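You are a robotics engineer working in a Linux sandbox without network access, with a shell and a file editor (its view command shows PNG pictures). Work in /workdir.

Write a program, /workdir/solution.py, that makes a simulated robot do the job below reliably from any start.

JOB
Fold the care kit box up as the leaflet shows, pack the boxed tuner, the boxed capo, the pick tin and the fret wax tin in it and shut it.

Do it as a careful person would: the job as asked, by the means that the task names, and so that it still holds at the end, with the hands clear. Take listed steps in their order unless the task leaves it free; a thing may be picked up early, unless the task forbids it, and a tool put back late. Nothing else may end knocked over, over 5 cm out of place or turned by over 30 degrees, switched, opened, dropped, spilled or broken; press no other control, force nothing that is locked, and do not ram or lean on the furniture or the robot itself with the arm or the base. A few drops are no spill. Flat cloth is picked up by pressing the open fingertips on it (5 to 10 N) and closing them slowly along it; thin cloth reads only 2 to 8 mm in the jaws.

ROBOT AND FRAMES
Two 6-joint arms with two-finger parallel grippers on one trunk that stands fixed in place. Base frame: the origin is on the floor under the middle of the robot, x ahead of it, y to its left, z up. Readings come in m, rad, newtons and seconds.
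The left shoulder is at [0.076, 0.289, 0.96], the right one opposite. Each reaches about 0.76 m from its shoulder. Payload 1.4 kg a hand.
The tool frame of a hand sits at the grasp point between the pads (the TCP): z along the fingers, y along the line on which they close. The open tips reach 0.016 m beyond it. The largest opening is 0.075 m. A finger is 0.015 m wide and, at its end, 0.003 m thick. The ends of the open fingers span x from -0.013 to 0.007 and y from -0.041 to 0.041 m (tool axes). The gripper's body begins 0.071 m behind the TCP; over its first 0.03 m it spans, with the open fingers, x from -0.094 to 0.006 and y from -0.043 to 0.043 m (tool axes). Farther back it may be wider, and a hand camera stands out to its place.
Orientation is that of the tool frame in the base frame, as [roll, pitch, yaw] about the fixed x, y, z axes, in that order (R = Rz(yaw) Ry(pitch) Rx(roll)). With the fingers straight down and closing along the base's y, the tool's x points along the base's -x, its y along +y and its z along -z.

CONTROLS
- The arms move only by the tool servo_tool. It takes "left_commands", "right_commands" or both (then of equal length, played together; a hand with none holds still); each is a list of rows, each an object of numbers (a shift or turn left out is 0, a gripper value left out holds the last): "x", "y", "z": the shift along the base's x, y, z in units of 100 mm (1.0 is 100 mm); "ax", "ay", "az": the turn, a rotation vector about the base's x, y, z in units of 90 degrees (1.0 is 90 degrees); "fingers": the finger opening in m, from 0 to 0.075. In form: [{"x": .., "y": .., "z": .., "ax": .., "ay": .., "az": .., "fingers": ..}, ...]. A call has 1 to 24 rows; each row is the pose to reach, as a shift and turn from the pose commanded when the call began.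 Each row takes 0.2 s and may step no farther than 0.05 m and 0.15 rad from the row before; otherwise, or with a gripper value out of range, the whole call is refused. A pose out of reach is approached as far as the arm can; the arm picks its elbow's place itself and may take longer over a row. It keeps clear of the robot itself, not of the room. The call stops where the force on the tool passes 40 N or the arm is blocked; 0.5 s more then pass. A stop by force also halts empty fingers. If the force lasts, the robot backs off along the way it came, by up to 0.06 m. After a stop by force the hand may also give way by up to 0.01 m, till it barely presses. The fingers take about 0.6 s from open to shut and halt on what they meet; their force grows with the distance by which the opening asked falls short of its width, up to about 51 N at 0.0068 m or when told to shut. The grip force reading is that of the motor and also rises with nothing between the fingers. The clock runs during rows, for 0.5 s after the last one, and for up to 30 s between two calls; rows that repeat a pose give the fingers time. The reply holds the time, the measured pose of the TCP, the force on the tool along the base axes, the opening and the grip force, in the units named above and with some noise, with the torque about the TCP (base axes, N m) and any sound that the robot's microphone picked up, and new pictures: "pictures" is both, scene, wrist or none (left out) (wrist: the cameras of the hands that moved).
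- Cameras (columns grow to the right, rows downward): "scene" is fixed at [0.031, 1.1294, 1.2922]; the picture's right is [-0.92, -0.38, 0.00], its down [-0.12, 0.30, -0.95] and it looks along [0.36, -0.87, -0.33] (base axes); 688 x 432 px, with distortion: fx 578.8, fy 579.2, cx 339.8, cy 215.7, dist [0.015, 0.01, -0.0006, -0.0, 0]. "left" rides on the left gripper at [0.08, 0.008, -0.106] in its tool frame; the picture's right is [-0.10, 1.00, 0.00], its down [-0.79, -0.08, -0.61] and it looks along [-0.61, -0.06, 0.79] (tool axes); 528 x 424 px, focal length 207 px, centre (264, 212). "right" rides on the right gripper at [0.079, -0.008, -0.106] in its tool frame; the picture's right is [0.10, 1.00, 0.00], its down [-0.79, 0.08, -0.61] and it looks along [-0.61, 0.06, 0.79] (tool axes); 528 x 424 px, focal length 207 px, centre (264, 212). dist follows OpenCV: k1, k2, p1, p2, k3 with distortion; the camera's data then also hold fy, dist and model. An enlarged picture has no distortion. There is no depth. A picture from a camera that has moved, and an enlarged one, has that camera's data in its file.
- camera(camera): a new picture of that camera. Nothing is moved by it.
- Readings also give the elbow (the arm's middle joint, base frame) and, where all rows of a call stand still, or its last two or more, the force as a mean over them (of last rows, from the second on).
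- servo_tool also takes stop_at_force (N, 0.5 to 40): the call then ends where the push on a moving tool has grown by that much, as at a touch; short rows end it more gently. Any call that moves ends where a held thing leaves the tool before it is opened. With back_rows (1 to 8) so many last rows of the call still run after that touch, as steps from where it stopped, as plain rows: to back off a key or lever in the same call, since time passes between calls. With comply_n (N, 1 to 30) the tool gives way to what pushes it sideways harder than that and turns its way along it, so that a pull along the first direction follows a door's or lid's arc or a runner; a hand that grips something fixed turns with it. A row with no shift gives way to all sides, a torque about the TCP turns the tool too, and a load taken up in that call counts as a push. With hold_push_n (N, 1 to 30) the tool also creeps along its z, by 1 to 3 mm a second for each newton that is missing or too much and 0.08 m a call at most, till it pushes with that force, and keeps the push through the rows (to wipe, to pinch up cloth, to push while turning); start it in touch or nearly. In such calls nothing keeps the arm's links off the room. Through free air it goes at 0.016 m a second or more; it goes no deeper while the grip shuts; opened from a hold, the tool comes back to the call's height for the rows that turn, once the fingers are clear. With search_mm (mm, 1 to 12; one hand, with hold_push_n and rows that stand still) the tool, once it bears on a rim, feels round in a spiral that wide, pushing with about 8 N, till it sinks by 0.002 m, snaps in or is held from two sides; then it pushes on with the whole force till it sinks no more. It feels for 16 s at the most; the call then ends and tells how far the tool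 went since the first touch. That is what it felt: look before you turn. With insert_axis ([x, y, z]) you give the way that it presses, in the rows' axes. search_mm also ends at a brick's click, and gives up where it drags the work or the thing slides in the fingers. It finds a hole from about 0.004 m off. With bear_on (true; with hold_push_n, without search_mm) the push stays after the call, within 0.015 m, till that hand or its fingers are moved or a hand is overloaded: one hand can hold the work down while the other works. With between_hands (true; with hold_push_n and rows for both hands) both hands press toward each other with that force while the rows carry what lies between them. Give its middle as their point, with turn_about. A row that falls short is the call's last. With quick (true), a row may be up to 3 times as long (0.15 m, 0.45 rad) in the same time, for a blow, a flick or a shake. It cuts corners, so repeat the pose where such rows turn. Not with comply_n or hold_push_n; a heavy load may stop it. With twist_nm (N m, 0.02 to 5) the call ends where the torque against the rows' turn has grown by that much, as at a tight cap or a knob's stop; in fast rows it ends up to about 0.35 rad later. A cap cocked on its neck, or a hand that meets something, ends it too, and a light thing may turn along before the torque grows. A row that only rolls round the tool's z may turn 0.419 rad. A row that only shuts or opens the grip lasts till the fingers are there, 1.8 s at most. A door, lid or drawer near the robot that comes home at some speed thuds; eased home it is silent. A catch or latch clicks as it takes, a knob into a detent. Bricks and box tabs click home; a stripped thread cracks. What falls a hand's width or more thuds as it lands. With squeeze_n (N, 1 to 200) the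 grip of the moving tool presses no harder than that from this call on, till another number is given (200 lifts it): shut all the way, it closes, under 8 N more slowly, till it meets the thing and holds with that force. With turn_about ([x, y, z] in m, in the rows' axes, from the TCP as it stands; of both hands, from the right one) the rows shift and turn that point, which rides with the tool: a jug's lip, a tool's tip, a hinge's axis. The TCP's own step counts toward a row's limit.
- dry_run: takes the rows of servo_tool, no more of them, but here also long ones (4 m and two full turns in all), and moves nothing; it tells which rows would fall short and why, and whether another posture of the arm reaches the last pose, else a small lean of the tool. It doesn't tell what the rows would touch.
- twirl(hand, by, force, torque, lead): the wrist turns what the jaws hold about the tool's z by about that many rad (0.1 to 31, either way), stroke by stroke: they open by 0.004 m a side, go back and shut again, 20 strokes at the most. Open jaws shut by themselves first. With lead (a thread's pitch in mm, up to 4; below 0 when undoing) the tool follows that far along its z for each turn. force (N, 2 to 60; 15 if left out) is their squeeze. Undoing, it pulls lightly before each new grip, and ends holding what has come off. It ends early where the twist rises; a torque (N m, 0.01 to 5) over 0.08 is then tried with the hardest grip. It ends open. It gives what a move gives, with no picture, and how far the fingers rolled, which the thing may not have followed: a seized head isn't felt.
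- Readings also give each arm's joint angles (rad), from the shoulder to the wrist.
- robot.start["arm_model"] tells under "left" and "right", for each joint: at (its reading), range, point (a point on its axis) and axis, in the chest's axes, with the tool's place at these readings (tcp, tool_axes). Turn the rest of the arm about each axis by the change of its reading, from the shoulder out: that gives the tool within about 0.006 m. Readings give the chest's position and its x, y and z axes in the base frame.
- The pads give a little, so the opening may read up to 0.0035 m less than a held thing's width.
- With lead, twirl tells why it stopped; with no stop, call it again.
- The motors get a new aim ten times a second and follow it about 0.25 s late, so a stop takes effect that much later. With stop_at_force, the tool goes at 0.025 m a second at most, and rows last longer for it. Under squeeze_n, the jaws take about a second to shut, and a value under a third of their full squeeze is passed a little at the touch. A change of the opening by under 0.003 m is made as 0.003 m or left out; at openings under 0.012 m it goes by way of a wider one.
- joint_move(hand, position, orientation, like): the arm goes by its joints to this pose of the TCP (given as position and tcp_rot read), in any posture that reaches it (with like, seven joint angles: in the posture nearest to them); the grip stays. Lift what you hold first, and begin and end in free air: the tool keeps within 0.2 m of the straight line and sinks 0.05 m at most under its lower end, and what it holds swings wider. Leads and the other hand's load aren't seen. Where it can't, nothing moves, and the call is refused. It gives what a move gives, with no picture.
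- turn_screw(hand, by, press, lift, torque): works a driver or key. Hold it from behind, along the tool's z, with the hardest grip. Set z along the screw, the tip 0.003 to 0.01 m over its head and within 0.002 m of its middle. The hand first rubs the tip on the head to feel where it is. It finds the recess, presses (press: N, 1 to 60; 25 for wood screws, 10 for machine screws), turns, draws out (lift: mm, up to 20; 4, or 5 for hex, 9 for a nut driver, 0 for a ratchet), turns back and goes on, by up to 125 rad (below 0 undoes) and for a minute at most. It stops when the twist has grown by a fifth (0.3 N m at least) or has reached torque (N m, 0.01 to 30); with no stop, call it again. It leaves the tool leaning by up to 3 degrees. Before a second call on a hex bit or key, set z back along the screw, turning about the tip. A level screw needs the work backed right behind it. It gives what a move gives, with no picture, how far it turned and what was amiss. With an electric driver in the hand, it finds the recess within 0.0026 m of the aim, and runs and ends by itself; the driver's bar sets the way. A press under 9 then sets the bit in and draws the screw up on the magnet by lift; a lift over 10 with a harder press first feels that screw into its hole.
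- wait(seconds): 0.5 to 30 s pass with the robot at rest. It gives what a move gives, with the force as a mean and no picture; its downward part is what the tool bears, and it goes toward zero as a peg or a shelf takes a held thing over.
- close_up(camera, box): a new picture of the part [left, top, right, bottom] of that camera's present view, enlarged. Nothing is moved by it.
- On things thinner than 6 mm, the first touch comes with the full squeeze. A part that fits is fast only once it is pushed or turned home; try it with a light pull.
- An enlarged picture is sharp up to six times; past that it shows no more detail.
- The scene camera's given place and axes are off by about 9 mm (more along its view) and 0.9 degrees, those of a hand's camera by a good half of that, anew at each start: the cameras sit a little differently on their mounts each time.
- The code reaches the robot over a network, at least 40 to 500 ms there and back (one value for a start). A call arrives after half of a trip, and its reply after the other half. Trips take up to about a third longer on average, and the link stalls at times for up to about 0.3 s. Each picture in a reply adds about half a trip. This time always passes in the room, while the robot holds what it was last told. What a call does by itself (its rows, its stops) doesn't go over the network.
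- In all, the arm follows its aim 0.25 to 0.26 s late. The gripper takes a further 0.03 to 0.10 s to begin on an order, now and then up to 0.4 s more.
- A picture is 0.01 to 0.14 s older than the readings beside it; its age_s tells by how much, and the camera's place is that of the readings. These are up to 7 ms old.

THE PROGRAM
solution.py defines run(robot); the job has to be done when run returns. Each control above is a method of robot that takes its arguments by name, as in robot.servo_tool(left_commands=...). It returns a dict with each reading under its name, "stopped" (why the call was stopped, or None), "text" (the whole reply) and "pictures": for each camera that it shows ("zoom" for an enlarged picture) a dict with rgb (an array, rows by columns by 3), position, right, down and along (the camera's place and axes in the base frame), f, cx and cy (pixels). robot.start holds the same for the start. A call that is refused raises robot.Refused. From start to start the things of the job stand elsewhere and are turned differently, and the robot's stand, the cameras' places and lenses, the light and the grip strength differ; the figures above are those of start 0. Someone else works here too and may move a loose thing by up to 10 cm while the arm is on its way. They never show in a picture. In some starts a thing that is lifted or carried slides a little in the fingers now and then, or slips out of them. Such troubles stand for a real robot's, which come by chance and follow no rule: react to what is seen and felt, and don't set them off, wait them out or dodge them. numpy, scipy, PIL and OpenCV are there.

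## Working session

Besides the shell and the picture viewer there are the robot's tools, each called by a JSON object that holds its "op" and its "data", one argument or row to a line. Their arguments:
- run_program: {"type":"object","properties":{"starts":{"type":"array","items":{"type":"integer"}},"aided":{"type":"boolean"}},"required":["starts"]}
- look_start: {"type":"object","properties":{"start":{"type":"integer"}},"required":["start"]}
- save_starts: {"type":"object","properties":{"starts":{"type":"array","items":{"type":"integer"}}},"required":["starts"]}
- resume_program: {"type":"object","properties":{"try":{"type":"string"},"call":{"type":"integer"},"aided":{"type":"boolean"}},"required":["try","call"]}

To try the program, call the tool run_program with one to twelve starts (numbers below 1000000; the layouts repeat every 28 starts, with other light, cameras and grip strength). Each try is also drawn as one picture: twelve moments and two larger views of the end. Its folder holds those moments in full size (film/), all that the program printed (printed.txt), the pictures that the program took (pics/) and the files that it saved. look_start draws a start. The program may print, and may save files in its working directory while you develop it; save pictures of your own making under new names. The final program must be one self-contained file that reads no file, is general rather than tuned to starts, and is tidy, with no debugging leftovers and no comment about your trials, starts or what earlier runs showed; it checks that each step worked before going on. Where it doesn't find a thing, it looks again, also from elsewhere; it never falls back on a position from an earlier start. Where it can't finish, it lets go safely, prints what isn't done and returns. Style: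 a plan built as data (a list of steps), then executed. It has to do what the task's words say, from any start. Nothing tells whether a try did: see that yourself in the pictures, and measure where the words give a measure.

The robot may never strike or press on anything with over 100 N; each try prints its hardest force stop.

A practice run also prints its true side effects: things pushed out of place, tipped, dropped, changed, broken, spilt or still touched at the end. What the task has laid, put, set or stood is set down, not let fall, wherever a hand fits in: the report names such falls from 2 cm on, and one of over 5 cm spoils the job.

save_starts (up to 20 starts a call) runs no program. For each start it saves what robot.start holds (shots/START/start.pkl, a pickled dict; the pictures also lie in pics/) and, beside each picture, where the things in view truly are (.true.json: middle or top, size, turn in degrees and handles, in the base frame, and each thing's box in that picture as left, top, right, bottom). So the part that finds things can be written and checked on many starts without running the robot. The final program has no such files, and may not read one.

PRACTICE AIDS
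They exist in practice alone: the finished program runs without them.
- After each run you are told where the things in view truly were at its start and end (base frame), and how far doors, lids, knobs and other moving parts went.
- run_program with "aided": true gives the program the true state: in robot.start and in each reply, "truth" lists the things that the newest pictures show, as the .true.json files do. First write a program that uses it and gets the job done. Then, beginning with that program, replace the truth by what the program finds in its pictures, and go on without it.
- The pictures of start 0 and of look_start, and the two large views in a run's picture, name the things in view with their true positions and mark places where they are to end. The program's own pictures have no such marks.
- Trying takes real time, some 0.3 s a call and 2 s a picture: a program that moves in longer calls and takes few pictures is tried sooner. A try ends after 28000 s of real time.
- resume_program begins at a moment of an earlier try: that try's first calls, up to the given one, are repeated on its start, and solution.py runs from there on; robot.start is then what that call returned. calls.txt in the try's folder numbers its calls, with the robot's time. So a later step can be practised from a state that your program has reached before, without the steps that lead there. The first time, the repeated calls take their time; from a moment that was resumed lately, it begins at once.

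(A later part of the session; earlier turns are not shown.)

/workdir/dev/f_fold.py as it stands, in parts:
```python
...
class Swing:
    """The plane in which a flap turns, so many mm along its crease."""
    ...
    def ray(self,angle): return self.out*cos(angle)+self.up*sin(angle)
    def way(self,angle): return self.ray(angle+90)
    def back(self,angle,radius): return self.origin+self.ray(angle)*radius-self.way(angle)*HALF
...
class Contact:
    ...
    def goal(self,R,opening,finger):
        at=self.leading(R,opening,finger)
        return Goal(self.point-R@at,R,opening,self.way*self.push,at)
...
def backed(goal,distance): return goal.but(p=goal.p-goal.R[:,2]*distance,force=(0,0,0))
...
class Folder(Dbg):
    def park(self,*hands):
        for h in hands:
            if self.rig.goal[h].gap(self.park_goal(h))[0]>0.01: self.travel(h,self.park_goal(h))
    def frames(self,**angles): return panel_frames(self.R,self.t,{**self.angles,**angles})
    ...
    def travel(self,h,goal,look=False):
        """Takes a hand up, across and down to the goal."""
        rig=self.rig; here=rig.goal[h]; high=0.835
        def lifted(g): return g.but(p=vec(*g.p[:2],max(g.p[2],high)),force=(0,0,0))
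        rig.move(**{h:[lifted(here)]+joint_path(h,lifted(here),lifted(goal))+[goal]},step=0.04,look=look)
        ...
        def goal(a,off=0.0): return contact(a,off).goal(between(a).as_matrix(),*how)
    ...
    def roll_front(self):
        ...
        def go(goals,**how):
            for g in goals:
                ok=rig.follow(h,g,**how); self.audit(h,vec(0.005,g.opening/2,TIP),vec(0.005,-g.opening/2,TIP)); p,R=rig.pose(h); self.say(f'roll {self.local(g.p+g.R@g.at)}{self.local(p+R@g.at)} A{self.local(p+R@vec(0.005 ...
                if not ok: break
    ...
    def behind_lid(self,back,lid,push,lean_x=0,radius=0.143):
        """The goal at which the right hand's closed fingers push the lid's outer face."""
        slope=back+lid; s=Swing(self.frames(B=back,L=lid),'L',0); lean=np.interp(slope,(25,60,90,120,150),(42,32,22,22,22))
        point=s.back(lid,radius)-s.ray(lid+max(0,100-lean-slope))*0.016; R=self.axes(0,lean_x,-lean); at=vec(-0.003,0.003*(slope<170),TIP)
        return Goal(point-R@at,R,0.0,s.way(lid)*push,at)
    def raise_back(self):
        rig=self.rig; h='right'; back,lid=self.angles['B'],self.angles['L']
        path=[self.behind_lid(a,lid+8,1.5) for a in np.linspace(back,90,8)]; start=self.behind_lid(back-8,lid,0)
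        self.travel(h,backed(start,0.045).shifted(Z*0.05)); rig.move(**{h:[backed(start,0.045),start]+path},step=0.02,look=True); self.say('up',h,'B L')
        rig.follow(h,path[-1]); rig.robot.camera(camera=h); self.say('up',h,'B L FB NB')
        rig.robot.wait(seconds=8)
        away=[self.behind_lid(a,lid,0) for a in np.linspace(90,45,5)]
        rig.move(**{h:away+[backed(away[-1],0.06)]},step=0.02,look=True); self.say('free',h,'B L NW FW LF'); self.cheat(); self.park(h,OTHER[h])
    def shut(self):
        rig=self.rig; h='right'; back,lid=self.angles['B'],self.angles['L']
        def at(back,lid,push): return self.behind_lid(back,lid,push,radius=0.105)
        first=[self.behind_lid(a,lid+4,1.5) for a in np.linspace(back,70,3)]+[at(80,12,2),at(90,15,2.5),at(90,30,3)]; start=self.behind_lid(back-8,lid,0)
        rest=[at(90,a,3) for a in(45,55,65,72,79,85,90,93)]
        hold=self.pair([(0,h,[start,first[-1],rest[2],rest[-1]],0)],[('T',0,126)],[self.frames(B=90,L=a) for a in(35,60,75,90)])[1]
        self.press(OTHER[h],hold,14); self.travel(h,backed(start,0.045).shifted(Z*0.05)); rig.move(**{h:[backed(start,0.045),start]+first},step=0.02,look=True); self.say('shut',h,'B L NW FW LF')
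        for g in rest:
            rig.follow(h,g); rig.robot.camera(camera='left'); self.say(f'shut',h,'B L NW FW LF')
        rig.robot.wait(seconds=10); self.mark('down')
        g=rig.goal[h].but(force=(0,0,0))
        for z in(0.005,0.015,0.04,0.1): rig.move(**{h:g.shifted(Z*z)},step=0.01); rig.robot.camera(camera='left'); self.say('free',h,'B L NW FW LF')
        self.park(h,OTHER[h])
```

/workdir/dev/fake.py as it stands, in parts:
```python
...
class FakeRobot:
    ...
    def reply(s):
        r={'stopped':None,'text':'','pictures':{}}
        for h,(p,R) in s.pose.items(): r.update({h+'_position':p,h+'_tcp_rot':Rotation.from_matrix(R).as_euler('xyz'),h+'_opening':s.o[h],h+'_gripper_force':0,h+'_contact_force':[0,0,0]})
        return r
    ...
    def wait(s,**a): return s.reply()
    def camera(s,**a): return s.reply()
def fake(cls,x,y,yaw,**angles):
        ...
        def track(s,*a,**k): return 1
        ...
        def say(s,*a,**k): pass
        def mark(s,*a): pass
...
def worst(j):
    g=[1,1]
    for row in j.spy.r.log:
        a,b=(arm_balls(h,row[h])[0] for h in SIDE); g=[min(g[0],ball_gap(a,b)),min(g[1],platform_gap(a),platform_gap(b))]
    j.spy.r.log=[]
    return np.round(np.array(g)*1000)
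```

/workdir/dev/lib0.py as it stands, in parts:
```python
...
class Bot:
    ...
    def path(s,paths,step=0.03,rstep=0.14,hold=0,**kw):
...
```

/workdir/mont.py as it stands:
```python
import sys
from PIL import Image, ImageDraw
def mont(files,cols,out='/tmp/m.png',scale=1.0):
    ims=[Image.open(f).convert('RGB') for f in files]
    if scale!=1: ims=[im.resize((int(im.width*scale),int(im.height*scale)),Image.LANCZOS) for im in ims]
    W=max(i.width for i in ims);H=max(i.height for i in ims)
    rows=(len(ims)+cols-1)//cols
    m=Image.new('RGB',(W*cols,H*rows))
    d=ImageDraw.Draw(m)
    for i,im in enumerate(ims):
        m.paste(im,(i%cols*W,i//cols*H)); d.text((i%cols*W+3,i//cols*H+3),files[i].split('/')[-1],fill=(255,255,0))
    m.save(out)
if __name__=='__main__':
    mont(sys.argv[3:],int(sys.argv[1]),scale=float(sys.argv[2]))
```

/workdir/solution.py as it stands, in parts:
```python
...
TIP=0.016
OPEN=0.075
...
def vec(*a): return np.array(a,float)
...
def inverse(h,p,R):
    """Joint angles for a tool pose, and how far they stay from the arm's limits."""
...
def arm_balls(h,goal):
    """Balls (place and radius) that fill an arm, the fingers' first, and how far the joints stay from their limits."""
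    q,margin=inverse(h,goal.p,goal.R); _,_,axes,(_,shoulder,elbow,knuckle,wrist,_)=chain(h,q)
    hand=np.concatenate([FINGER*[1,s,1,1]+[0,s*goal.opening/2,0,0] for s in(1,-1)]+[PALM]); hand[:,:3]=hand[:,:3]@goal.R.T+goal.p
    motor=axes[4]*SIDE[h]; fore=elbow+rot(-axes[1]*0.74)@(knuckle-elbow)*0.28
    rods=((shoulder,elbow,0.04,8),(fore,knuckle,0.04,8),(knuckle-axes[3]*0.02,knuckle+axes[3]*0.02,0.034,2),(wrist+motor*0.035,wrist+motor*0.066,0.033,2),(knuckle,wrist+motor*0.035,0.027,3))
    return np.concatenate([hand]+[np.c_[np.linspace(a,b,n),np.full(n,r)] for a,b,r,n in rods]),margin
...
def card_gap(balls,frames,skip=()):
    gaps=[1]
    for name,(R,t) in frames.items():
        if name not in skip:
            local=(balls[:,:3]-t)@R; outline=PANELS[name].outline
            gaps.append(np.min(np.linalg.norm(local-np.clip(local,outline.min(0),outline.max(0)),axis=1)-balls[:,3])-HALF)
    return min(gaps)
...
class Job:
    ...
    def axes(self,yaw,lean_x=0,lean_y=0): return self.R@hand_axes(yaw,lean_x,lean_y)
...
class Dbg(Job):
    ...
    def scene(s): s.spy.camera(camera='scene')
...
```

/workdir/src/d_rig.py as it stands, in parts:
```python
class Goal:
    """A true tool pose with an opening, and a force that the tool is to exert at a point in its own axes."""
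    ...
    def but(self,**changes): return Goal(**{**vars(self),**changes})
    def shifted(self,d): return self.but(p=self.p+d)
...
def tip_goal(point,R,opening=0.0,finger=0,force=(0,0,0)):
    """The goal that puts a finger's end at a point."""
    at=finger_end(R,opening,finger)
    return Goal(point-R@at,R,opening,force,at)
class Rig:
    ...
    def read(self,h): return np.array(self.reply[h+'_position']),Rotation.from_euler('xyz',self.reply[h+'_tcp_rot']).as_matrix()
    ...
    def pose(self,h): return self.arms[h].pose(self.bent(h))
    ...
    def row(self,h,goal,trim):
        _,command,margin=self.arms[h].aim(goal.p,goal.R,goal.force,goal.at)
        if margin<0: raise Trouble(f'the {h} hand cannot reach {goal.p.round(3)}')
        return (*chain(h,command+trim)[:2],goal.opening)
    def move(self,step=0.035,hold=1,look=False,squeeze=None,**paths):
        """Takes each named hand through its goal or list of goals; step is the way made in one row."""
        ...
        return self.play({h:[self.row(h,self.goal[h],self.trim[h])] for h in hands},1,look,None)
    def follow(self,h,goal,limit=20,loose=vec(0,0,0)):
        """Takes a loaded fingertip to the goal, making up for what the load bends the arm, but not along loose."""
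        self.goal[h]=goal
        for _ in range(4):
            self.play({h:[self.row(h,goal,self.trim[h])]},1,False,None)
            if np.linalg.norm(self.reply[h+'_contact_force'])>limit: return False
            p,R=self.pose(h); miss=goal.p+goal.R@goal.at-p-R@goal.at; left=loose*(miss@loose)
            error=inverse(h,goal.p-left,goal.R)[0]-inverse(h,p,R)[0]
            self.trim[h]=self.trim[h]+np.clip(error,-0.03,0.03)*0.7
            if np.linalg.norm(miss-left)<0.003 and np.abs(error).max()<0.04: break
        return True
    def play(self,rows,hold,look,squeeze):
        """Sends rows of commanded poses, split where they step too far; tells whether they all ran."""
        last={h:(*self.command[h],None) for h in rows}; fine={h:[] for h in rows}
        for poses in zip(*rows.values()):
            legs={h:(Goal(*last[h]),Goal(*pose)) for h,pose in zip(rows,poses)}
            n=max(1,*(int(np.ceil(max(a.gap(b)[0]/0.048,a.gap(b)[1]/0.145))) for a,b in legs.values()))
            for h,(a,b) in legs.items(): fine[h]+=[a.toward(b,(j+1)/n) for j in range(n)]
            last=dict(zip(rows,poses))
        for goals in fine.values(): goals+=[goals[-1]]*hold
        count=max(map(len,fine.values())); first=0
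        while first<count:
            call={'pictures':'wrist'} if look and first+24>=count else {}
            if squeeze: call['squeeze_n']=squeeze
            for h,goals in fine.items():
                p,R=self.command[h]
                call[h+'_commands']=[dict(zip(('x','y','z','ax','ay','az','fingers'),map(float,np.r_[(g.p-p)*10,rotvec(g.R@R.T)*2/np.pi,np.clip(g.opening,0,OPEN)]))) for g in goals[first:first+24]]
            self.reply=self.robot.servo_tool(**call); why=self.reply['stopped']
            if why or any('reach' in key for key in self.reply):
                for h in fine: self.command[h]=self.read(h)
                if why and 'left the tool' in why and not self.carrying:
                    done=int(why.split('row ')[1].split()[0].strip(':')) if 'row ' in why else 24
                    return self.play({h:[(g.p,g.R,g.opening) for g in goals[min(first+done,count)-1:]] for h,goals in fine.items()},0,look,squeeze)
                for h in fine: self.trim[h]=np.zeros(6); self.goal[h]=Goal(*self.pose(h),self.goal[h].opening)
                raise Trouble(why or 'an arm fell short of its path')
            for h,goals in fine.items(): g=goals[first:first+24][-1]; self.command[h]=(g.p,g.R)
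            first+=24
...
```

{"op": "resume_program", "data": {
  "try": "059_start10",
  "call": 216,
  "aided": true
}}

```text
start 10: the program ran to its end; ended at 694 s after 85 calls; force stops 0; side effects: none; picture: runs/064_start10/film.png
truly, at the start (base frame, m): care kit box middle [0.423, 0.015, 0.754], turned -178.0 degrees; boxed tuner middle [0.451, 0.339, 0.764], turned 111.0 degrees; care kit box inside top [0.423, 0.014, 0.756], turned -178.0 degrees; boxed capo middle [0.307, 0.292, 0.762], turned -53.0 degrees; pick tin middle [0.38, -0.401, 0.761], turned 11.0 degrees; fret wax tin middle [0.298, -0.387, 0.762], turned -26.0 degrees; care kit box right front ear middle [0.309, 0.114, 0.754], turned to -0.0 degrees (shut 90.0, open 0.0); care kit box right lid wing middle [0.329, -0.187, 0.754], turned to 0.0 degrees (shut 90.0, open 0.0); care kit box lid middle [0.429, -0.181, 0.754], turned to 0.0 degrees (shut 90.0, open 0.0); care kit box right back ear middle [0.316, -0.088, 0.754], turned to 0.0 degrees (shut 90.0, open 0.0); care kit box wall top middle [0.419, 0.143, 0.754], turned to -0.0 degrees (shut 90.0, open 0.0); care kit box inner wall middle [0.418, 0.17, 0.754], turned to 0.0 degrees (shut 90.0, open 0.0); care kit box front wall middle [0.42, 0.116, 0.754], turned to -0.0 degrees (shut 90.0, open 0.0); care kit box back wall middle [0.426, -0.085, 0.754], turned to -0.0 degrees (shut 90.0, open 0.0); care kit box lid flap middle [0.432, -0.272, 0.754], turned to 0.0 degrees (shut 90.0, open 0.0); care kit box right side middle [0.313, 0.012, 0.754], turned to 0.0 degrees (shut 90.0, open 0.0)
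truly, at the end (base frame, m): care kit box middle [0.399, 0.025, 0.754], turned 172.0 degrees; boxed tuner middle [0.451, 0.339, 0.764], turned 111.0 degrees; care kit box inside top [0.399, 0.023, 0.756], turned 172.0 degrees; boxed capo middle [0.308, 0.292, 0.762], turned -53.0 degrees; pick tin middle [0.38, -0.401, 0.761], turned 11.0 degrees; fret wax tin middle [0.298, -0.386, 0.762], turned -26.0 degrees; care kit box lid flap middle [0.37, -0.183, 0.904], turned to 64.4 degrees (shut 90.0, open 0.0); care kit box lid middle [0.376, -0.137, 0.836], turned to 0.3 degrees (shut 90.0, open 0.0); care kit box left lid wing middle [0.456, -0.138, 0.851], turned to 100.8 degrees (shut 90.0, open 0.0); care kit box right lid wing middle [0.297, -0.116, 0.852], turned to 90.9 degrees (shut 90.0, open 0.0); care kit box right front ear middle [0.352, 0.106, 0.779], turned to 89.6 degrees (shut 90.0, open 0.0); care kit box wall top middle [0.41, 0.098, 0.803], turned to 79.7 degrees (shut 90.0, open 0.0); care kit box front wall middle [0.41, 0.101, 0.779], turned to 89.5 degrees (shut 90.0, open 0.0); care kit box inner wall middle [0.409, 0.094, 0.78], turned to 99.3 degrees (shut 90.0, open 0.0); care kit box back wall middle [0.386, -0.068, 0.771], turned to 42.8 degrees (shut 90.0, open 0.0); teal t-shirt middle [0.608, -0.681, 0.772], its own corners (two of the hem, then the upper outer ends) [[0.529, -0.685, 0.741], [0.601, -0.677, 0.741], [0.657, -0.779, 0.741], [0.553, -0.604, 0.741]], the middle of its top edge [0.692, -0.703, 0.745], 20% lying open
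truly, parts that move: care kit box right front ear turns from 90 (shut) to 0 (open) degrees: -0 at the start, -0 to 89.6 on the way, 89.6 at the end; care kit box right lid wing turns from 90 (shut) to 0 (open) degrees: 0 at the start, 0 to 153.6 on the way, 90.9 at the end; care kit box lid turns from 90 (shut) to 0 (open) degrees: 0 at the start, -0.1 to 9.6 on the way, 0.3 at the end; care kit box right back ear turns from 90 (shut) to 0 (open) degrees: 0 at the start, 0 to 89.5 on the way, 85 at the end; care kit box wall top turns from 90 (shut) to 0 (open) degrees: -0 at the start, -0 to 80 on the way, 79.7 at the end; care kit box inner wall turns from 90 (shut) to 0 (open) degrees: 0 at the start, 0 to 99.3 on the way, 99.3 at the end; care kit box front wall turns from 90 (shut) to 0 (open) degrees: -0 at the start, -0 to 89.5 on the way, 89.5 at the end; care kit box back wall turns from 90 (shut) to 0 (open) degrees: -0 at the start, -0.3 to 88.8 on the way, 42.8 at the end
  59.4 -217.1   -2.3] F[ 5 -2 27] o62 g17 FW=1 box(396,29,-7)
244 tilt 0.054: tip[  59.6 -218.1   -3.8] F[-2 -2 27] o58 g12 FW=32 box(396,30,-7)
0.9883720930232558 [0.3868 0.0335 0.7545]
245 up: tip[  99.4 -214.8   61.5] F[-6  0  0] o75 g0 FW=10 box(396,30,-7)
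FW right 1 [ -0.  -0. -96.]
[  57.2 -218.    -0.7] [ 126.  -218.1   -3.8]
249 grip: tip[  58.3 -217.1   -1.7] F[ 4 -1 26] o63 g17 FW=10 box(397,30,-6)
250 tilt 0.050: tip[  59.  -217.7   -4.6] F[-5 -4 29] o54 g8 FW=55 box(397,30,-6)
0.9880952380952381 [0.3869 0.0339 0.7545]
251 up: tip[ 101.1 -216.5   60.8] F[-6 -1  0] o75 g0 FW=24 box(397,30,-6)
FW right 1 hold [ -32.8 -134.4   15.2] [-22. -30. -49.]
255 mid: tip[ 109.9 -216.9   17.8] F[ 7 -2 -5] o60 g1 FW=50 box(397,29,-6)
256 top: tip[  50.8 -219.     5.8] F[5 0 2] o60 g1 FW=167 box(398,28,-7)
258 free: tip[  85.4 -216.4   62.5] F[ 0  0 -2] o60 g0 FW=101 box(400,25,-7)
0.8796992481203008 [0.3915 0.0277 0.7545]
LF right -1 [ 0.  0. -7.]
[ -11.3 -249.8   -1.1] [ -11.1 -317.6   -3. ]
263 grip: tip[ -10.9 -250.    -1.2] F[ 1 -2 22] o56 g3 LF=0 box(400,26,-7)
264 tilt 0.054: tip[ -10.9 -250.1    0.6] F[ 1  0 23] o49 g0 LF=1 box(400,26,-7)
0.9090909090909091 [0.3898 0.0297 0.7545]
265 up: tip[  -7.2 -288.    60.2] F[ 4  0 -1] o75 g0 LF=1 box(400,26,-7)
LF right -1 [ 0.  0. -7.]
[ -11.4 -248.1   -0.8] [ -11.2 -315.6   -3.4]
269 grip: tip[ -11.5 -249.3   -0.9] F[ 2 -2 23] o57 g7 LF=1 box(399,24,-7)
270 tilt 0.052: tip[ -12.  -254.     0.4] F[ 0  0 23] o49 g7 LF=40 box(399,25,-7)
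0.8862275449101796 [0.3899 0.0289 0.7545]
271 up: tip[  -8.8 -285.3   59. ] F[ 3  0 -1] o75 g0 LF=16 box(399,25,-7)
LF right -1 hold [  -2.  -130.9   15.5] [-15.   1.  -7.]
277 mid: tip[ -10.2 -295.8   21.3] F[ 0 -5 -4] o60 g2 LF=34 box(399,25,-7)
278 top: tip[ -10.9 -254.9   27. ] F[-5 -4  2] o60 g2 LF=110 box(399,25,-7)
280 free: tip[  -9.9 -268.5   66.6] F[ 0  0 -2] o60 g0 LF=65 box(399,26,-7)
0.8552631578947368 [0.3888 0.0274 0.7545]
('FW', 1, -10) hold [ 0.  -2.3 14.6] [-35. -31. -91.]
287 lifted: tip[  80.2 -138.4  126.2] F[-5 -6 -4] o3 g9 B=50 L=? NW=? FW=102 LF=65 box(400,26,-7)
290 free: tip[  68.8 -197.4  133.6] F[ 0 -1 -2] o30 g0 B=20 L=? NW=? FW=101 LF=? box(399,25,-8)
292 up: tip[ -1.5 -59.5 175. ] F[-5 -4 -2] o0 g44 B=89 L=10 box(399,25,-8)
296 up: tip[ -1.  -62.4 170.9] F[-2 -2 -1] o0 g44 B=89 L=8 FB=? NB=90 box(399,25,-8)
298 free: tip[   0.5 -244.   161.2] F[ 1  0 -2] o0 g45 B=43 L=? NW=? FW=? LF=64 box(399,25,-8)
301 end: NW=? FW=101 LF=64 B=? L=0 box(399,25,-8)
```

```bash
cd /workdir && python3 - <<'P'
import re
s=open('src/d_rig.py').read()
a=s.index('    def follow('); b=s.index('    def play(')
s=s[:a]+'''    def follow(self,limit=20,loose=vec(0,0,0),**goals):
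        """Takes loaded fingertips to their goals, making up for what the load bends the arms, but not along loose."""
        self.goal.update(goals)
        for _ in range(4):
            self.play({h:[self.row(h,g,self.trim[h])] for h,g in goals.items()},1,False,None); there=True
            if max(np.linalg.norm(self.reply[h+'_contact_force']) for h in goals)>limit: return False
            for h,g in goals.items():
                p,R=self.pose(h); miss=g.p+g.R@g.at-p-R@g.at; left=loose*(miss@loose)
                error=inverse(h,g.p-left,g.R)[0]-inverse(h,p,R)[0]
                self.trim[h]=self.trim[h]+np.clip(error,-0.03,0.03)*0.7
                there&=np.linalg.norm(miss-left)<0.003 and np.abs(error).max()<0.04
            if there: break
        return True
'''+s[b:]
open('src/d_rig.py','w').write(s)
s=open('dev/f_fold.py').read()
s=s.replace('rig.follow(h,g,**how)','rig.follow(**{h:g},**how)').replace('rig.follow(h,path[-1])','rig.follow(**{h:path[-1]})')
a=s.index('    def shut(')
s=s[:a]+'''    def shut(self):
        rig=self.rig; back,lid=self.angles['B'],self.angles['L']
        def on_lid(back,lid,push,radius,lean):
            s=Swing(self.frames(B=back,L=lid),'L',0); R=self.axes(0,0,-lean); at=vec(-0.003,OPEN/2+0.003*(back+lid<170),TIP)
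            return Goal(s.back(lid,radius)-R@at,R,OPEN,s.way(lid)*push,at)
        def astride(lid,push,prop=0):
            s=Swing(self.frames(B=90),'L',0); heel=self.at(0,-79,36); off=(s.back(lid,0)-heel); along=off@s.ray(lid)
            radius=np.sqrt((OPEN+0.003)**2-off@off+along**2)-along; d=s.back(lid,radius)-heel
            g=on_lid(90,lid,push,radius,np.degrees(np.arcsin(d[2]/np.linalg.norm(d))))
            return g.but(force=g.force+self.R[:,1]*prop)
        def on_flap(lid,flap,push,off=0.0):
            s=Swing(self.frames(B=90,L=lid),'LF',0); R=self.axes(0,0,30); at=vec(-0.003,-0.003,TIP)
            return Goal(s.back(flap,0.024)-s.way(flap)*off-R@at,R,0.0,s.way(flap)*push,at)
        stop=tip_goal(self.at(0,86,22),self.axes(-90,0,25),OPEN)
        start=on_lid(back-8,lid,0,0.135,45)
        first=[on_lid(*k) for k in((back,lid+2,1,0.135,45),(65,lid+5,1,0.13,40),(88,10,1.5,0.12,40),(90,25,2,0.10,42),(90,40,2.5,0.08,42))]+[astride(52,2.5)]
        self.travel('left',stop.shifted(self.R[:,1]*0.005+Z*0.04),look=True); print(self.track('left'),self.t); rig.move(left=stop)
        self.travel('right',backed(start,0.045).shifted(Z*0.05)); rig.move(right=[backed(start,0.045),start]+first,step=0.015); rig.follow(right=astride(60,2.5)); rig.robot.camera(camera='left'); self.scene(); self.say('half','right','B L NW FW LF',1)
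        self.mark('half')
        rest=self.angles['LF']; beside=on_flap(60,rest,0,0.012)
        rig.move(left=[stop.shifted(self.R[:,1]*0.035),stop.shifted(self.R[:,1]*0.035+Z*0.08).but(opening=0),beside],step=0.02,look=True); self.say('beside','left','B L NW FW LF')
        for lid,flap in((61,75),(62,88),(64,100),(69,102),(73,102),(77,101)):
            push=(flap-rest)*0.12
            rig.follow(left=on_flap(lid,flap,push),right=astride(lid,2.5,push)); rig.robot.camera(camera='left'); self.say(f'flap {lid} {flap}','left','B L NW FW LF'); self.say('   ','right','',1)
        self.mark('in')
        rig.move(left=[rig.goal['left'].but(force=(0,0,0)).shifted(self.R[:,1]*0.02+Z*0.01),rig.goal['left'].but(force=(0,0,0),opening=OPEN).shifted(self.R[:,1]*0.05+Z*0.03)],right=astride(79,4),step=0.01,look=True); self.say('out','right','B L NW FW LF',1)
        for lid in(84,89,93):
            rig.follow(right=astride(lid,6)); rig.robot.camera(camera='left'); self.say('shut','right','B L NW FW LF',1)
        rig.robot.wait(seconds=10); self.mark('down')
        g=rig.goal['right'].but(force=(0,0,0)).shifted(-self.R[:,1]*0.004)
        for z in(0.005,0.015,0.04,0.1): rig.move(right=g.shifted(Z*z),step=0.01); rig.robot.camera(camera='left'); self.say('free','right','B L NW FW LF',1)
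        rig.robot.wait(seconds=30); rig.robot.camera(camera='left'); self.say('free','right','B L NW FW LF',1)
        self.park('right','left')
'''
open('dev/f_fold.py','w').write(s)
s=open('dev/fake.py').read()
s+="Rig.follow=lambda s,limit=0,loose=0,**g:(s.move(**g),1)[1]\n"
open('dev/fake.py','w').write(s)
P
cat > dev/e33.py <<'P'
def run(robot):
    j=Folder(robot); rig=j.rig
    j.angles.update(B=43,L=0,LF=64,NW=91,FW=101)
    j.shut()
    j.scene(); j.say('end',None,'B L NW FW LF')
P
./mk e33 064 back; python3 - <<'P'
exec(open('solution.py').read()); exec(open('dev/fake.py').read())
j=fake(Folder,0.39,0.027,-8,B=43,L=0,LF=64,NW=91,FW=101,W=90,T=80,I=100,F=89,N=89,FF=90,NF=90,FB=85,NB=85); j.scene=lambda:0; j.shut(); print(worst(j))
P
```

```text
1 [0.39   0.027  0.7545]
[47. 52.]resume 064_start10 call 300
```

{"op": "resume_program", "data": {
  "try": "064_start10",
  "call": 300,
  "aided": true
}}

```text
start 10: the program ran to its end; ended at 783 s after 43 calls; force stops 0; side effects: none; picture: runs/065_start10/film.png
truly, at the start (base frame, m): care kit box middle [0.423, 0.015, 0.754], turned -178.0 degrees; boxed tuner middle [0.451, 0.339, 0.764], turned 111.0 degrees; care kit box inside top [0.423, 0.014, 0.756], turned -178.0 degrees; boxed capo middle [0.307, 0.292, 0.762], turned -53.0 degrees; pick tin middle [0.38, -0.401, 0.761], turned 11.0 degrees; fret wax tin middle [0.298, -0.387, 0.762], turned -26.0 degrees; care kit box right front ear middle [0.309, 0.114, 0.754], turned to -0.0 degrees (shut 90.0, open 0.0); care kit box right lid wing middle [0.329, -0.187, 0.754], turned to 0.0 degrees (shut 90.0, open 0.0); care kit box lid middle [0.429, -0.181, 0.754], turned to 0.0 degrees (shut 90.0, open 0.0);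 care kit box right back ear middle [0.316, -0.088, 0.754], turned to 0.0 degrees (shut 90.0, open 0.0); care kit box wall top middle [0.419, 0.143, 0.754], turned to -0.0 degrees (shut 90.0, open 0.0); care kit box inner wall middle [0.418, 0.17, 0.754], turned to 0.0 degrees (shut 90.0, open 0.0); care kit box front wall middle [0.42, 0.116, 0.754], turned to -0.0 degrees (shut 90.0, open 0.0); care kit box back wall middle [0.426, -0.085, 0.754], turned to -0.0 degrees (shut 90.0, open 0.0); care kit box lid flap middle [0.432, -0.272, 0.754], turned to 0.0 degrees (shut 90.0, open 0.0); care kit box right side middle [0.313, 0.012, 0.754], turned to 0.0 degrees (shut 90.0, open 0.0)
truly, at the end (base frame, m): care kit box middle [0.402, 0.023, 0.754], turned 172.0 degrees; boxed tuner middle [0.451, 0.339, 0.764], turned 111.0 degrees; care kit box inside top [0.402, 0.021, 0.756], turned 172.0 degrees; boxed capo middle [0.308, 0.292, 0.762], turned -53.0 degrees; pick tin middle [0.38, -0.401, 0.761], turned 11.0 degrees; fret wax tin middle [0.298, -0.386, 0.762], turned -26.0 degrees; care kit box wall top middle [0.412, 0.095, 0.803], turned to 78.7 degrees (shut 90.0, open 0.0); care kit box front wall middle [0.413, 0.099, 0.779], turned to 89.5 degrees (shut 90.0, open 0.0); care kit box lid middle [0.389, -0.067, 0.861], turned to 53.8 degrees (shut 90.0, open 0.0); care kit box inner wall middle [0.412, 0.092, 0.78], turned to 100.3 degrees (shut 90.0, open 0.0); care kit box lid flap middle [0.392, -0.046, 0.949], turned to 0.4 degrees (shut 90.0, open 0.0); care kit box left lid wing middle [0.47, -0.06, 0.86], turned to 99.5 degrees (shut 90.0, open 0.0); care kit box right lid wing middle [0.311, -0.038, 0.859], turned to 90.0 degrees (shut 90.0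, open 0.0); care kit box back wall middle [0.389, -0.069, 0.773], turned to 49.7 degrees (shut 90.0, open 0.0); teal t-shirt middle [0.608, -0.681, 0.772], its own corners (two of the hem, then the upper outer ends) [[0.529, -0.685, 0.741], [0.601, -0.677, 0.741], [0.657, -0.779, 0.741], [0.553, -0.604, 0.741]], the middle of its top edge [0.692, -0.703, 0.745], 20% lying open; care kit box left back ear middle [0.451, -0.059, 0.779], turned to 87.6 degrees (shut 90.0, open 0.0)
truly, parts that move: care kit box right front ear turns from 90 (shut) to 0 (open) degrees: -0 at the start, -0 to 89.6 on the way, 89.6 at the end; care kit box right lid wing turns from 90 (shut) to 0 (open) degrees: 0 at the start, 0 to 153.6 on the way, 90 at the end; care kit box lid turns from 90 (shut) to 0 (open) degrees: 0 at the start, -0.1 to 91.4 on the way, 53.8 at the end; care kit box right back ear turns from 90 (shut) to 0 (open) degrees: 0 at the start, 0 to 90.4 on the way, 89.2 at the end; care kit box wall top turns from 90 (shut) to 0 (open) degrees: -0 at the start, -0 to 80 on the way, 78.7 at the end; care kit box inner wall turns from 90 (shut) to 0 (open) degrees: 0 at the start, 0 to 100.3 on the way, 100.3 at the end; care kit box front wall turns from 90 (shut) to 0 (open) degrees: -0 at the start, -0 to 89.5 on the way, 89.5 at the end; care kit box back wall turns from 90 (shut) to 0 (open) degrees: -0 at the start, -0.3 to 90.6 on the way, 49.7 at the end
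0.5371900826446281 [0.3922 0.0304 0.7545]
308 half: tip[ -6.3 -21.6 103.3] F[ -4 -24  20] o74 g0 B=89 L=50 NW=91 FW=101 LF=? box(400,20,-7)
309 beside: tip[ -2.1  79.2 114.6] F[-2  0  1] o10 g0 B=91 L=48 NW=91 FW=101 LF=9 box(403,28,-8)
312 flap 61 75: tip[-1.9 69.8 97.9] F[1 1 2] o0 g44 B=91 L=54 NW=91 FW=101 LF=9 box(403,28,-8)
312    : tip[ -2.8 -10.  100.1] F[-2 -7 26] o74 g0  box(403,28,-8)
314 flap 62 88: tip[-2.1 66.6 92.8] F[-1  4  3] o0 g44 B=91 L=51 NW=91 FW=? LF=29 box(403,29,-8)
314    : tip[-2.5 -8.8 99.7] F[ -2 -11  26] o74 g0  box(403,29,-8)
316 flap 64 100: tip[-2.3 68.  84.7] F[1 8 2] o0 g44 B=91 L=51 NW=91 FW=? LF=39 box(403,29,-8)
316    : tip[-2.9 -6.9 98.2] F[ -3 -14  23] o74 g0  box(403,29,-8)
318 flap 69 102: tip[-2.6 75.  70.2] F[ 1 12  2] o0 g44 B=90 L=56 NW=91 FW=? LF=42 box(403,29,-8)
318    : tip[-2.5 -3.3 92.9] F[ -3 -14  24] o74 g0  box(403,29,-8)
320 flap 73 102: tip[-2.8 80.1 58.2] F[ 2 13  0] o0 g44 B=90 L=60 NW=91 FW=101 LF=43 box(403,29,-8)
320    : tip[-2.7 -0.2 87.7] F[ -1 -14  25] o74 g0  box(403,29,-8)
322 flap 77 101: tip[-2.6 82.9 47.1] F[ 1 11  1] o0 g44 B=86 L=70 NW=91 FW=101 LF=37 box(403,29,-8)
322    : tip[-2.9 -0.3 82.2] F[ -1 -10  28] o74 g0  box(403,29,-8)
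323 out: tip[-4.3 -0.6 76.5] F[ 0 -2 28] o74 g0 B=85 L=75 NW=90 FW=? LF=-17 box(403,29,-8)
325 shut: tip[-4.7  5.3 71.4] F[ 0 -2 28] o74 g0 B=89 L=73 NW=90 FW=100 LF=-29 box(403,30,-8)
327 shut: tip[-4.7  4.7 65. ] F[ 1  0 27] o74 g0 B=86 L=82 NW=90 FW=? LF=-41 box(403,30,-8 tilt 1)
329 shut: tip[-4.5  3.1 57.1] F[ 0  1 27] o74 g0 B=87 L=90 NW=90 FW=? LF=-7 box(403,29,-8 tilt 4)
332 free: tip[-3.  -1.2 55.7] F[ 1  2 13] o74 g0 B=87 L=91 NW=90 FW=? LF=-6 box(401,26,-8 tilt 5)
334 free: tip[-1.4 -2.5 58.2] F[2 2 1] o75 g0 B=87 L=86 NW=90 FW=? LF=-6 box(402,22,-8)
336 free: tip[-0.3 -3.7 79. ] F[-1  0 -2] o75 g0 B=86 L=78 NW=90 FW=? LF=-2 box(402,22,-8)
338 free: tip[ -0.3  -4.3 141.2] F[-1  0 -2] o75 g0 B=86 L=78 NW=90 FW=? LF=-1 box(402,22,-8)
340 free: tip[ -0.3  -4.3 141.2] F[-1  0 -2] o75 g0 B=86 L=77 NW=90 FW=? LF=-1 box(402,22,-8)
343 end: B=? L=54 NW=? FW=100 LF=0 box(402,23,-8)
```

```bash
cd /workdir && ls runs/065_start10/pics | grep png | tr '\n' ' '; cd runs/065_start10/pics; python3 ../../../mont.py 3 0.7 $(ls *.png | head -9)
```

```text
364_left.png 370_left.png 371_scene.png 372_left.png 375_left.png 377_left.png 379_left.png 381_left.png 383_left.png 385_left.png 386_left.png 386_right.png 388_left.png 390_left.png 392_left.png 395_left.png 397_left.png 399_left.png 401_left.png 404_left.png 407_scene.png 
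```

View /tmp/m.png

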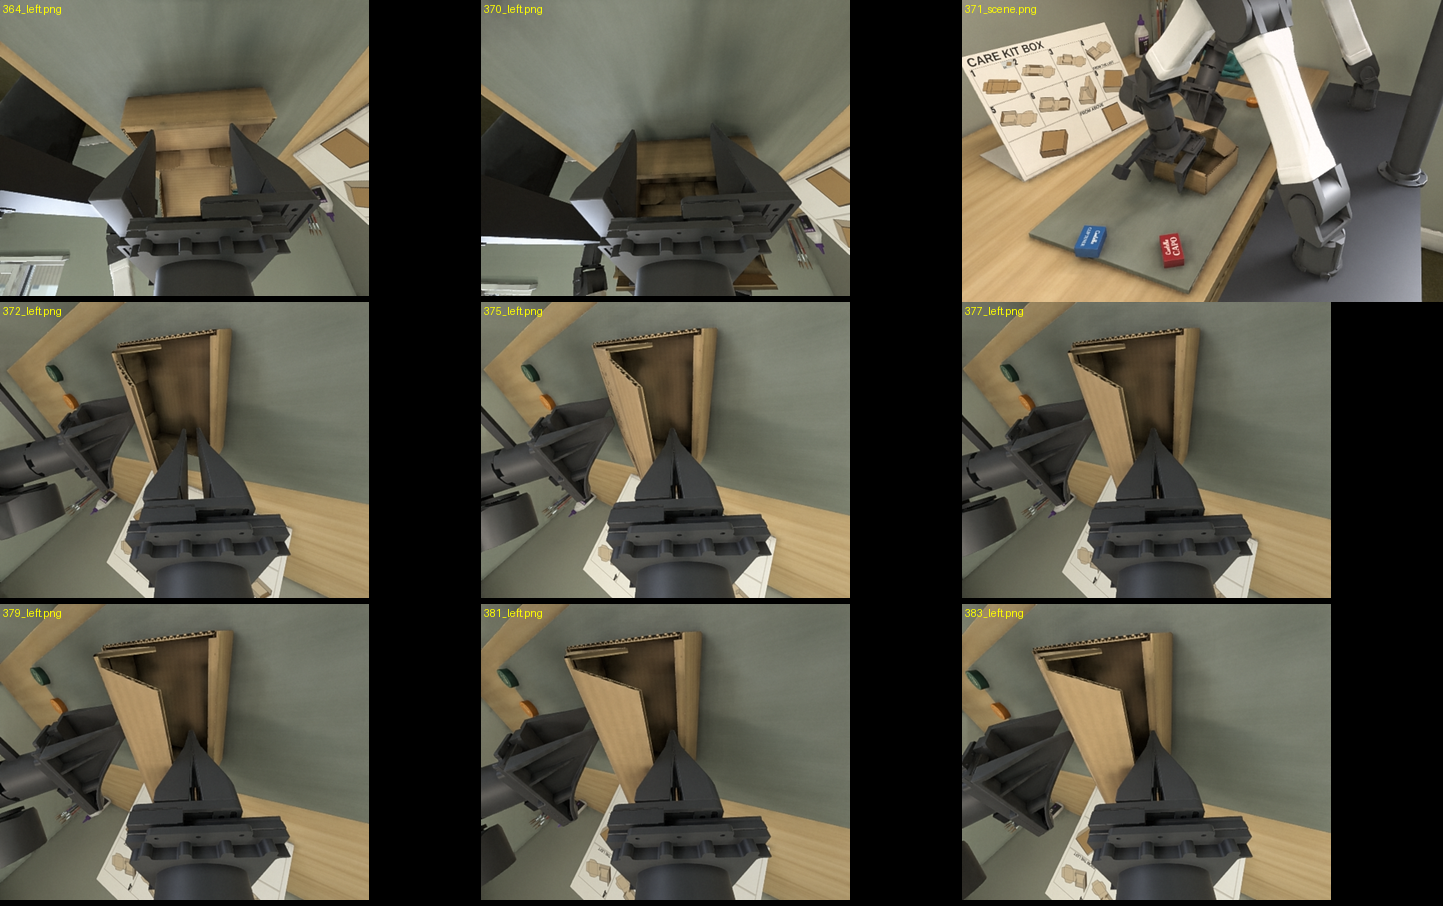

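```bash
cd /workdir && python3 - <<'P'
s=open('dev/f_fold.py').read()
s=s.replace("def astride(lid,push,prop=0):","def astride(lid,push,prop=0,behind=0):").replace("heel=self.at(0,-79,36)","heel=self.at(0,-79-behind,36)")
s=s.replace("stop=tip_goal(self.at(0,86,22),self.axes(-90,0,25),OPEN)","stop=tip_goal(self.at(0,86,22),self.axes(0,0,30))")
s=s.replace("(90,25,2,0.10,42),(90,40,2.5,0.08,42))]+[astride(52,2.5)]","(90,25,2,0.09,42),(90,40,2.5,0.065,42))]+[astride(50,2.5,behind=12)]")
s=s.replace("stop.shifted(self.R[:,1]*0.005+Z*0.04),look=True); print(self.track('left'),self.t); rig.move(left=stop)","stop.shifted(self.R[:,1]*0.015+Z*0.04),look=True); print(self.track('left',['B','L','LF']),self.t,self.angles); stop=tip_goal(self.at(0,86,22),self.axes(0,0,30)); rig.move(left=[stop.shifted(self.R[:,1]*0.012),stop])")
s=s.replace("rig.follow(right=astride(60,2.5)); rig.robot.camera(camera='left'); self.scene();","rig.follow(right=astride(58,2.5,behind=10)); self.angles.update(B=90,L=58); print(self.track('left',['L','LF']),self.t,self.angles); self.scene();")
open('dev/f_fold.py','w').write(s)
P
./mk e33 064 back; python3 - <<'P'
exec(open('solution.py').read()); exec(open('dev/fake.py').read())
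j=fake(Folder,0.39,0.027,-8,B=43,L=0,LF=64,NW=91,FW=101,W=90,T=80,I=100,F=89,N=89,FF=90,NF=90,FB=85,NB=85); j.scene=lambda:0; j.shut(); print(worst(j))
stop=tip_goal(j.at(0,86,22),j.axes(0,0,30))
for L in (30,45,60): print(card_gap(arm_balls('left',stop)[0],j.frames(B=90,L=L),['W','T']))
P
```

```text
1 [0.39   0.027  0.7545] {'B': 43, 'L': 0, 'LF': 64, 'NW': 91, 'FW': 101, 'W': 90, 'T': 80, 'I': 100, 'F': 89, 'N': 89, 'FF': 90, 'NF': 90, 'FB': 85, 'NB': 85}
1 [0.39   0.027  0.7545] {'B': 90, 'L': 58, 'LF': 64, 'NW': 91, 'FW': 101, 'W': 90, 'T': 80, 'I': 100, 'F': 89, 'N': 89, 'FF': 90, 'NF': 90, 'FB': 85, 'NB': 85}
[47. 52.]
0.012634688307483053
0.012634688307483053
0.011662291349926716resume 064_start10 call 300
```

{"op": "resume_program", "data": {
  "try": "064_start10",
  "call": 300,
  "aided": true
}}

```text
start 10: the program ran to its end; ended at 794 s after 58 calls; force stops 0; side effects: none; picture: runs/066_start10/film.png
truly, at the start (base frame, m): care kit box middle [0.423, 0.015, 0.754], turned -178.0 degrees; boxed tuner middle [0.451, 0.339, 0.764], turned 111.0 degrees; care kit box inside top [0.423, 0.014, 0.756], turned -178.0 degrees; boxed capo middle [0.307, 0.292, 0.762], turned -53.0 degrees; pick tin middle [0.38, -0.401, 0.761], turned 11.0 degrees; fret wax tin middle [0.298, -0.387, 0.762], turned -26.0 degrees; care kit box right front ear middle [0.309, 0.114, 0.754], turned to -0.0 degrees (shut 90.0, open 0.0); care kit box right lid wing middle [0.329, -0.187, 0.754], turned to 0.0 degrees (shut 90.0, open 0.0); care kit box lid middle [0.429, -0.181, 0.754], turned to 0.0 degrees (shut 90.0, open 0.0); care kit box right back ear middle [0.316, -0.088, 0.754], turned to 0.0 degrees (shut 90.0, open 0.0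); care kit box wall top middle [0.419, 0.143, 0.754], turned to -0.0 degrees (shut 90.0, open 0.0); care kit box inner wall middle [0.418, 0.17, 0.754], turned to 0.0 degrees (shut 90.0, open 0.0); care kit box front wall middle [0.42, 0.116, 0.754], turned to -0.0 degrees (shut 90.0, open 0.0); care kit box back wall middle [0.426, -0.085, 0.754], turned to -0.0 degrees (shut 90.0, open 0.0); care kit box lid flap middle [0.432, -0.272, 0.754], turned to 0.0 degrees (shut 90.0, open 0.0); care kit box right side middle [0.313, 0.012, 0.754], turned to 0.0 degrees (shut 90.0, open 0.0)
truly, at the end (base frame, m): care kit box middle [0.431, 0.165, 0.754], turned 176.0 degrees; boxed tuner middle [0.451, 0.339, 0.764], turned 111.0 degrees; care kit box inside top [0.431, 0.163, 0.756], turned 176.0 degrees; boxed capo middle [0.308, 0.292, 0.762], turned -53.0 degrees; pick tin middle [0.38, -0.401, 0.761], turned 11.0 degrees; fret wax tin middle [0.298, -0.386, 0.762], turned -26.0 degrees; care kit box right front ear middle [0.379, 0.243, 0.779], turned to 89.6 degrees (shut 90.0, open 0.0); care kit box wall top middle [0.436, 0.238, 0.803], turned to 79.4 degrees (shut 90.0, open 0.0); care kit box front wall middle [0.437, 0.241, 0.779], turned to 89.5 degrees (shut 90.0, open 0.0); care kit box inner wall middle [0.436, 0.234, 0.78], turned to 99.6 degrees (shut 90.0, open 0.0); care kit box right side middle [0.344, 0.172, 0.779], turned to 88.7 degrees (shut 90.0, open 0.0); care kit box left side middle [0.518, 0.158, 0.779], turned to 88.7 degrees (shut 90.0, open 0.0); care kit box right back ear middle [0.365, 0.094, 0.779], turned to 85.6 degrees (shut 90.0, open 0.0); care kit box right lid wing middle [0.34, 0.059, 0.867], turned to 90.8 degrees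 (shut 90.0, open 0.0); care kit box back wall middle [0.424, 0.072, 0.772], turned to 47.7 degrees (shut 90.0, open 0.0); care kit box lid flap middle [0.42, 0.03, 0.94], turned to 64.2 degrees (shut 90.0, open 0.0)
truly, parts that move: care kit box right front ear turns from 90 (shut) to 0 (open) degrees: -0 at the start, -0 to 89.6 on the way, 89.6 at the end; care kit box right lid wing turns from 90 (shut) to 0 (open) degrees: 0 at the start, 0 to 90.9 on the way, 90.8 at the end; care kit box lid turns from 90 (shut) to 0 (open) degrees: 0 at the start, 0 to 52.6 on the way, 25.7 at the end; care kit box right back ear turns from 90 (shut) to 0 (open) degrees: 0 at the start, 0 to 90.2 on the way, 85.6 at the end; care kit box wall top turns from 90 (shut) to 0 (open) degrees: -0 at the start, -0 to 79.7 on the way, 79.4 at the end; care kit box inner wall turns from 90 (shut) to 0 (open) degrees: 0 at the start, 0 to 99.6 on the way, 99.6 at the end; care kit box front wall turns from 90 (shut) to 0 (open) degrees: -0 at the start, -0 to 89.5 on the way, 89.5 at the end; care kit box back wall turns from 90 (shut) to 0 (open) degrees: -0 at the start, -0 to 90.6 on the way, 47.7 at the end
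2689863862), 'F': 88.7, 'FF': 90, 'FB': 86.7, 'FW': 101, 'N': 88.7, 'NF': 89.6, 'L': np.float64(-2.9912532416135935), 'NB': 85.0, 'NW': 91, 'LF': np.float64(59.076442778726324)}
0.21621621621621623 [0.3961 0.0287 0.7545] {'W': 89.5, 'T': 79.7, 'I': 99.3, 'B': 90, 'F': 88.7, 'FF': 90, 'FB': 86.7, 'FW': 101, 'N': 88.7, 'NF': 89.6, 'L': np.float64(58.290324436366674), 'NB': 85.0, 'NW': 91, 'LF': np.float64(59.076442778726324)}
311 half: tip[ -3.4 -26.7  77.6] F[-5 -4  2] o75 g0 B=91 L=52 NW=? FW=? LF=64 box(407,40,-5 tilt 3)
312 beside: tip[ -3.8  79.1 113.4] F[ 3  0 -2] o0 g45 B=85 L=38 NW=91 FW=? LF=64 box(416,63,-6)
317 flap 61 75: tip[ 0.3 67.9 99.2] F[-4  2  0] o0 g44 B=53 L=27 NW=91 FW=101 LF=64 box(427,123,-8)
317    : tip[ -0.9 -17.7  80.9] F[-4 -2  0] o75 g0  box(427,123,-8)
320 flap 62 88: tip[-1.1 64.6 93.2] F[0 0 2] o0 g44 B=52 L=27 NW=91 FW=101 LF=64 box(427,125,-8)
320    : tip[ -1.8 -16.   80.4] F[-3 -2  0] o75 g0  box(427,125,-8)
325 flap 64 100: tip[-0.4 61.6 85. ] F[3 0 0] o0 g44 B=50 L=26 NW=91 FW=101 LF=64 box(428,129,-8)
325    : tip[ -1.  -17.   76.1] F[1 0 0] o75 g0  box(428,129,-8)
328 flap 69 102: tip[-1.8 64.8 72.5] F[2 0 0] o0 g44 B=51 L=27 NW=91 FW=101 LF=64 box(428,132,-7)
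328    : tip[ -0.7 -13.   71.6] F[-4 -2  1] o75 g0  box(428,132,-7)
331 flap 73 102: tip[-1.  66.4 63.3] F[-1  0  2] o0 g45 B=52 L=27 NW=91 FW=101 LF=? box(428,135,-6)
331    : tip[ -1.  -10.9  67.8] F[-1 -2  1] o75 g0  box(428,135,-6)
333 flap 77 101: tip[-1.1 67.3 53.8] F[ 0 -1  3] o0 g44 B=52 L=27 NW=91 FW=101 LF=? box(428,138,-5)
333    : tip[-2.  -9.4 63.4] F[-5 -3  1] o75 g0  box(428,138,-5)
334 out: tip[ -1.1 -19.6  52.6] F[-1 -1  1] o75 g0 B=50 L=26 NW=91 FW=? LF=? box(428,139,-5)
339 shut: tip[-1.1 -6.9 53.4] F[ 6  2 -1] o75 g0 B=52 L=27 NW=91 FW=? LF=? box(429,148,-5)
342 shut: tip[-0.3 -0.1 50.5] F[-4 -4  1] o75 g0 B=52 L=27 NW=91 FW=? LF=? box(430,159,-4)
344 shut: tip[-1.4 -1.3 44.3] F[-5 -4  1] o75 g0 B=52 L=27 NW=91 FW=? LF=? box(431,162,-4)
347 free: tip[-0.4 -2.6 49.3] F[ 3  1 -2] o75 g0 B=52 L=27 NW=91 FW=? LF=? box(431,163,-4)
349 free: tip[-0.3 -3.5 58.3] F[ 3  2 -1] o75 g0 B=52 L=27 NW=91 FW=? LF=? box(431,163,-4)
351 free: tip[-1.3 -3.6 81.3] F[ 1  0 -3] o75 g0 B=53 L=27 NW=91 FW=? LF=64 box(431,164,-4)
353 free: tip[ -0.8  -4.7 140.9] F[ 0  2 -2] o75 g0 B=51 L=27 NW=91 FW=? LF=64 box(431,165,-4)
355 free: tip[ -0.8  -4.7 140.9] F[ 0  2 -2] o75 g0 B=50 L=27 NW=91 FW=? LF=64 box(431,165,-4)
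358 end: B=48 L=? NW=91 FW=? LF=64 box(431,165,-4)
```

```bash
cd /workdir && python3 - <<'P'
s=open('dev/f_fold.py').read()
a=s.index('    def shut(')
s=s[:a]+'''    def shut(self):
        rig=self.rig; back,lid,rest=(self.angles[n] for n in('B','L','LF')); ahead=self.R[:,1]
        def stop(s,height,push=0.0,gap=0.0):
            R=self.axes(0,0,38*s); at=vec(-0.003,-s*0.003,TIP)
            return Goal(self.at(0,s*(78+gap),height)-R@at,R,0.0,-s*ahead*push,at)
        def astride(lid,lean,opening,down,push=0.0):
            s=Swing(self.frames(B=90),'L',0); R=self.axes(0,0,lean); at=vec(-0.003,-opening/2,TIP)
            return Goal(s.back(lid,0.121)-R@at,R,opening,-Z*down-ahead*push,at)
        def cage(lid,flap):
            frames=self.frames(B=90,L=lid); d=Swing(frames,'L',0).back(lid,0.121)-Swing(frames,'LF',0).back(flap,0.024); span=np.linalg.norm(d)
            return astride(lid,np.degrees(np.arcsin(d[2]/span)),span,1.5,max(0,flap-rest)*0.1)
        if self.stage!='caged':
            self.travel('left',stop(1,60,gap=25),look=True); print(self.track('left',['B','L','LF']),self.t)
            rig.move(left=[stop(1,22,gap=15),stop(1,22,gap=2)],step=0.02)
            start=self.behind_lid(back-8,lid,0)
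            first=[self.behind_lid(a,lid+4,1.5) for a in np.linspace(back,70,3)]+[self.behind_lid(*k,radius=r) for *k,r in((80,12,2,0.12),(90,15,2,0.11),(90,30,2,0.1),(90,45,2,0.09),(90,58,2,0.085),(90,66,2,0.085))]
            self.travel('right',backed(start,0.045).shifted(Z*0.05)); rig.move(right=[backed(start,0.045),start]+first,step=0.015)
            rig.follow(left=stop(1,22,1,gap=2),right=self.behind_lid(90,69,2,radius=0.085)); self.scene(); self.say('half','right','B L NW FW LF'); self.say('   ','left')
            self.angles.update(B=87,L=71)
            above=astride(69,20,0.065,0).shifted(Z*0.02+ahead*0.005)
            rig.move(left=[backed(stop(1,22,gap=15),0.05),above.shifted(ahead*0.05)],step=0.02,look=True); self.say('beside','left','B L NW FW LF',-1); print(self.track('left',['B','L','LF']),self.t,[round(self.angles[n]) for n in('B','L','LF')])
            rig.move(left=[above,astride(68,20,0.065,1)],step=0.01); self.say('landed','left','B L NW FW LF',-1)
            rig.move(right=[backed(rig.goal['right'],0.04),stop(-1,90,gap=30),stop(-1,38,gap=20),stop(-1,38,gap=3)],step=0.02); rig.follow(right=stop(-1,38,1)); rig.robot.camera(camera='left'); self.say('propped','right','B L NW FW LF')
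            self.mark('caged')
        for lid,flap in((67,65),(66,80),(66,95),(66,108),(72,108),(78,104)):
            g=cage(lid,flap)
            rig.follow(left=g,right=stop(-1,38,-g.force@ahead)); rig.robot.camera(camera='left'); self.say(f'flap {lid} {flap}','left','B L NW FW LF',1); self.say('   ','right')
        self.mark('in')
        rig.move(left=[astride(78,25,0.065,3)]*3,right=stop(-1,38),step=0.01,look=True); self.say('out','left','B L NW FW LF',-1)
        for lid in(84,89,93):
            rig.follow(left=astride(lid,-5,0.065,4)); rig.robot.camera(camera='left'); self.say('shut','left','B L NW FW LF',-1)
        rig.robot.wait(seconds=10); self.mark('down')
        rig.move(right=[stop(-1,38,gap=20),stop(-1,100,gap=30)],step=0.02)
        g=rig.goal['left'].but(force=(0,0,0))
        for z in(0.008,0.04,0.1): rig.move(left=g.shifted(Z*z),step=0.01,look=True); self.say('free','left','B L NW FW LF',-1)
        rig.robot.wait(seconds=30); rig.robot.camera(camera='left'); self.say('free','left','B L NW FW LF',-1)
        self.park('right','left')
'''
open('dev/f_fold.py','w').write(s)
P
./mk e33 064 back; python3 - <<'P'
exec(open('solution.py').read()); exec(open('dev/fake.py').read())
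j=fake(Folder,0.39,0.027,-8,B=43,L=0,LF=64,NW=91,FW=101,W=90,T=80,I=100,F=89,N=89,FF=90,NF=90,FB=85,NB=85); j.scene=lambda:0; j.shut(); print(worst(j))
P
```

```text
1 [0.39   0.027  0.7545]
1 [0.39   0.027  0.7545] [87, 71, 64]
[38. 52.]resume 064_start10 call 300
```

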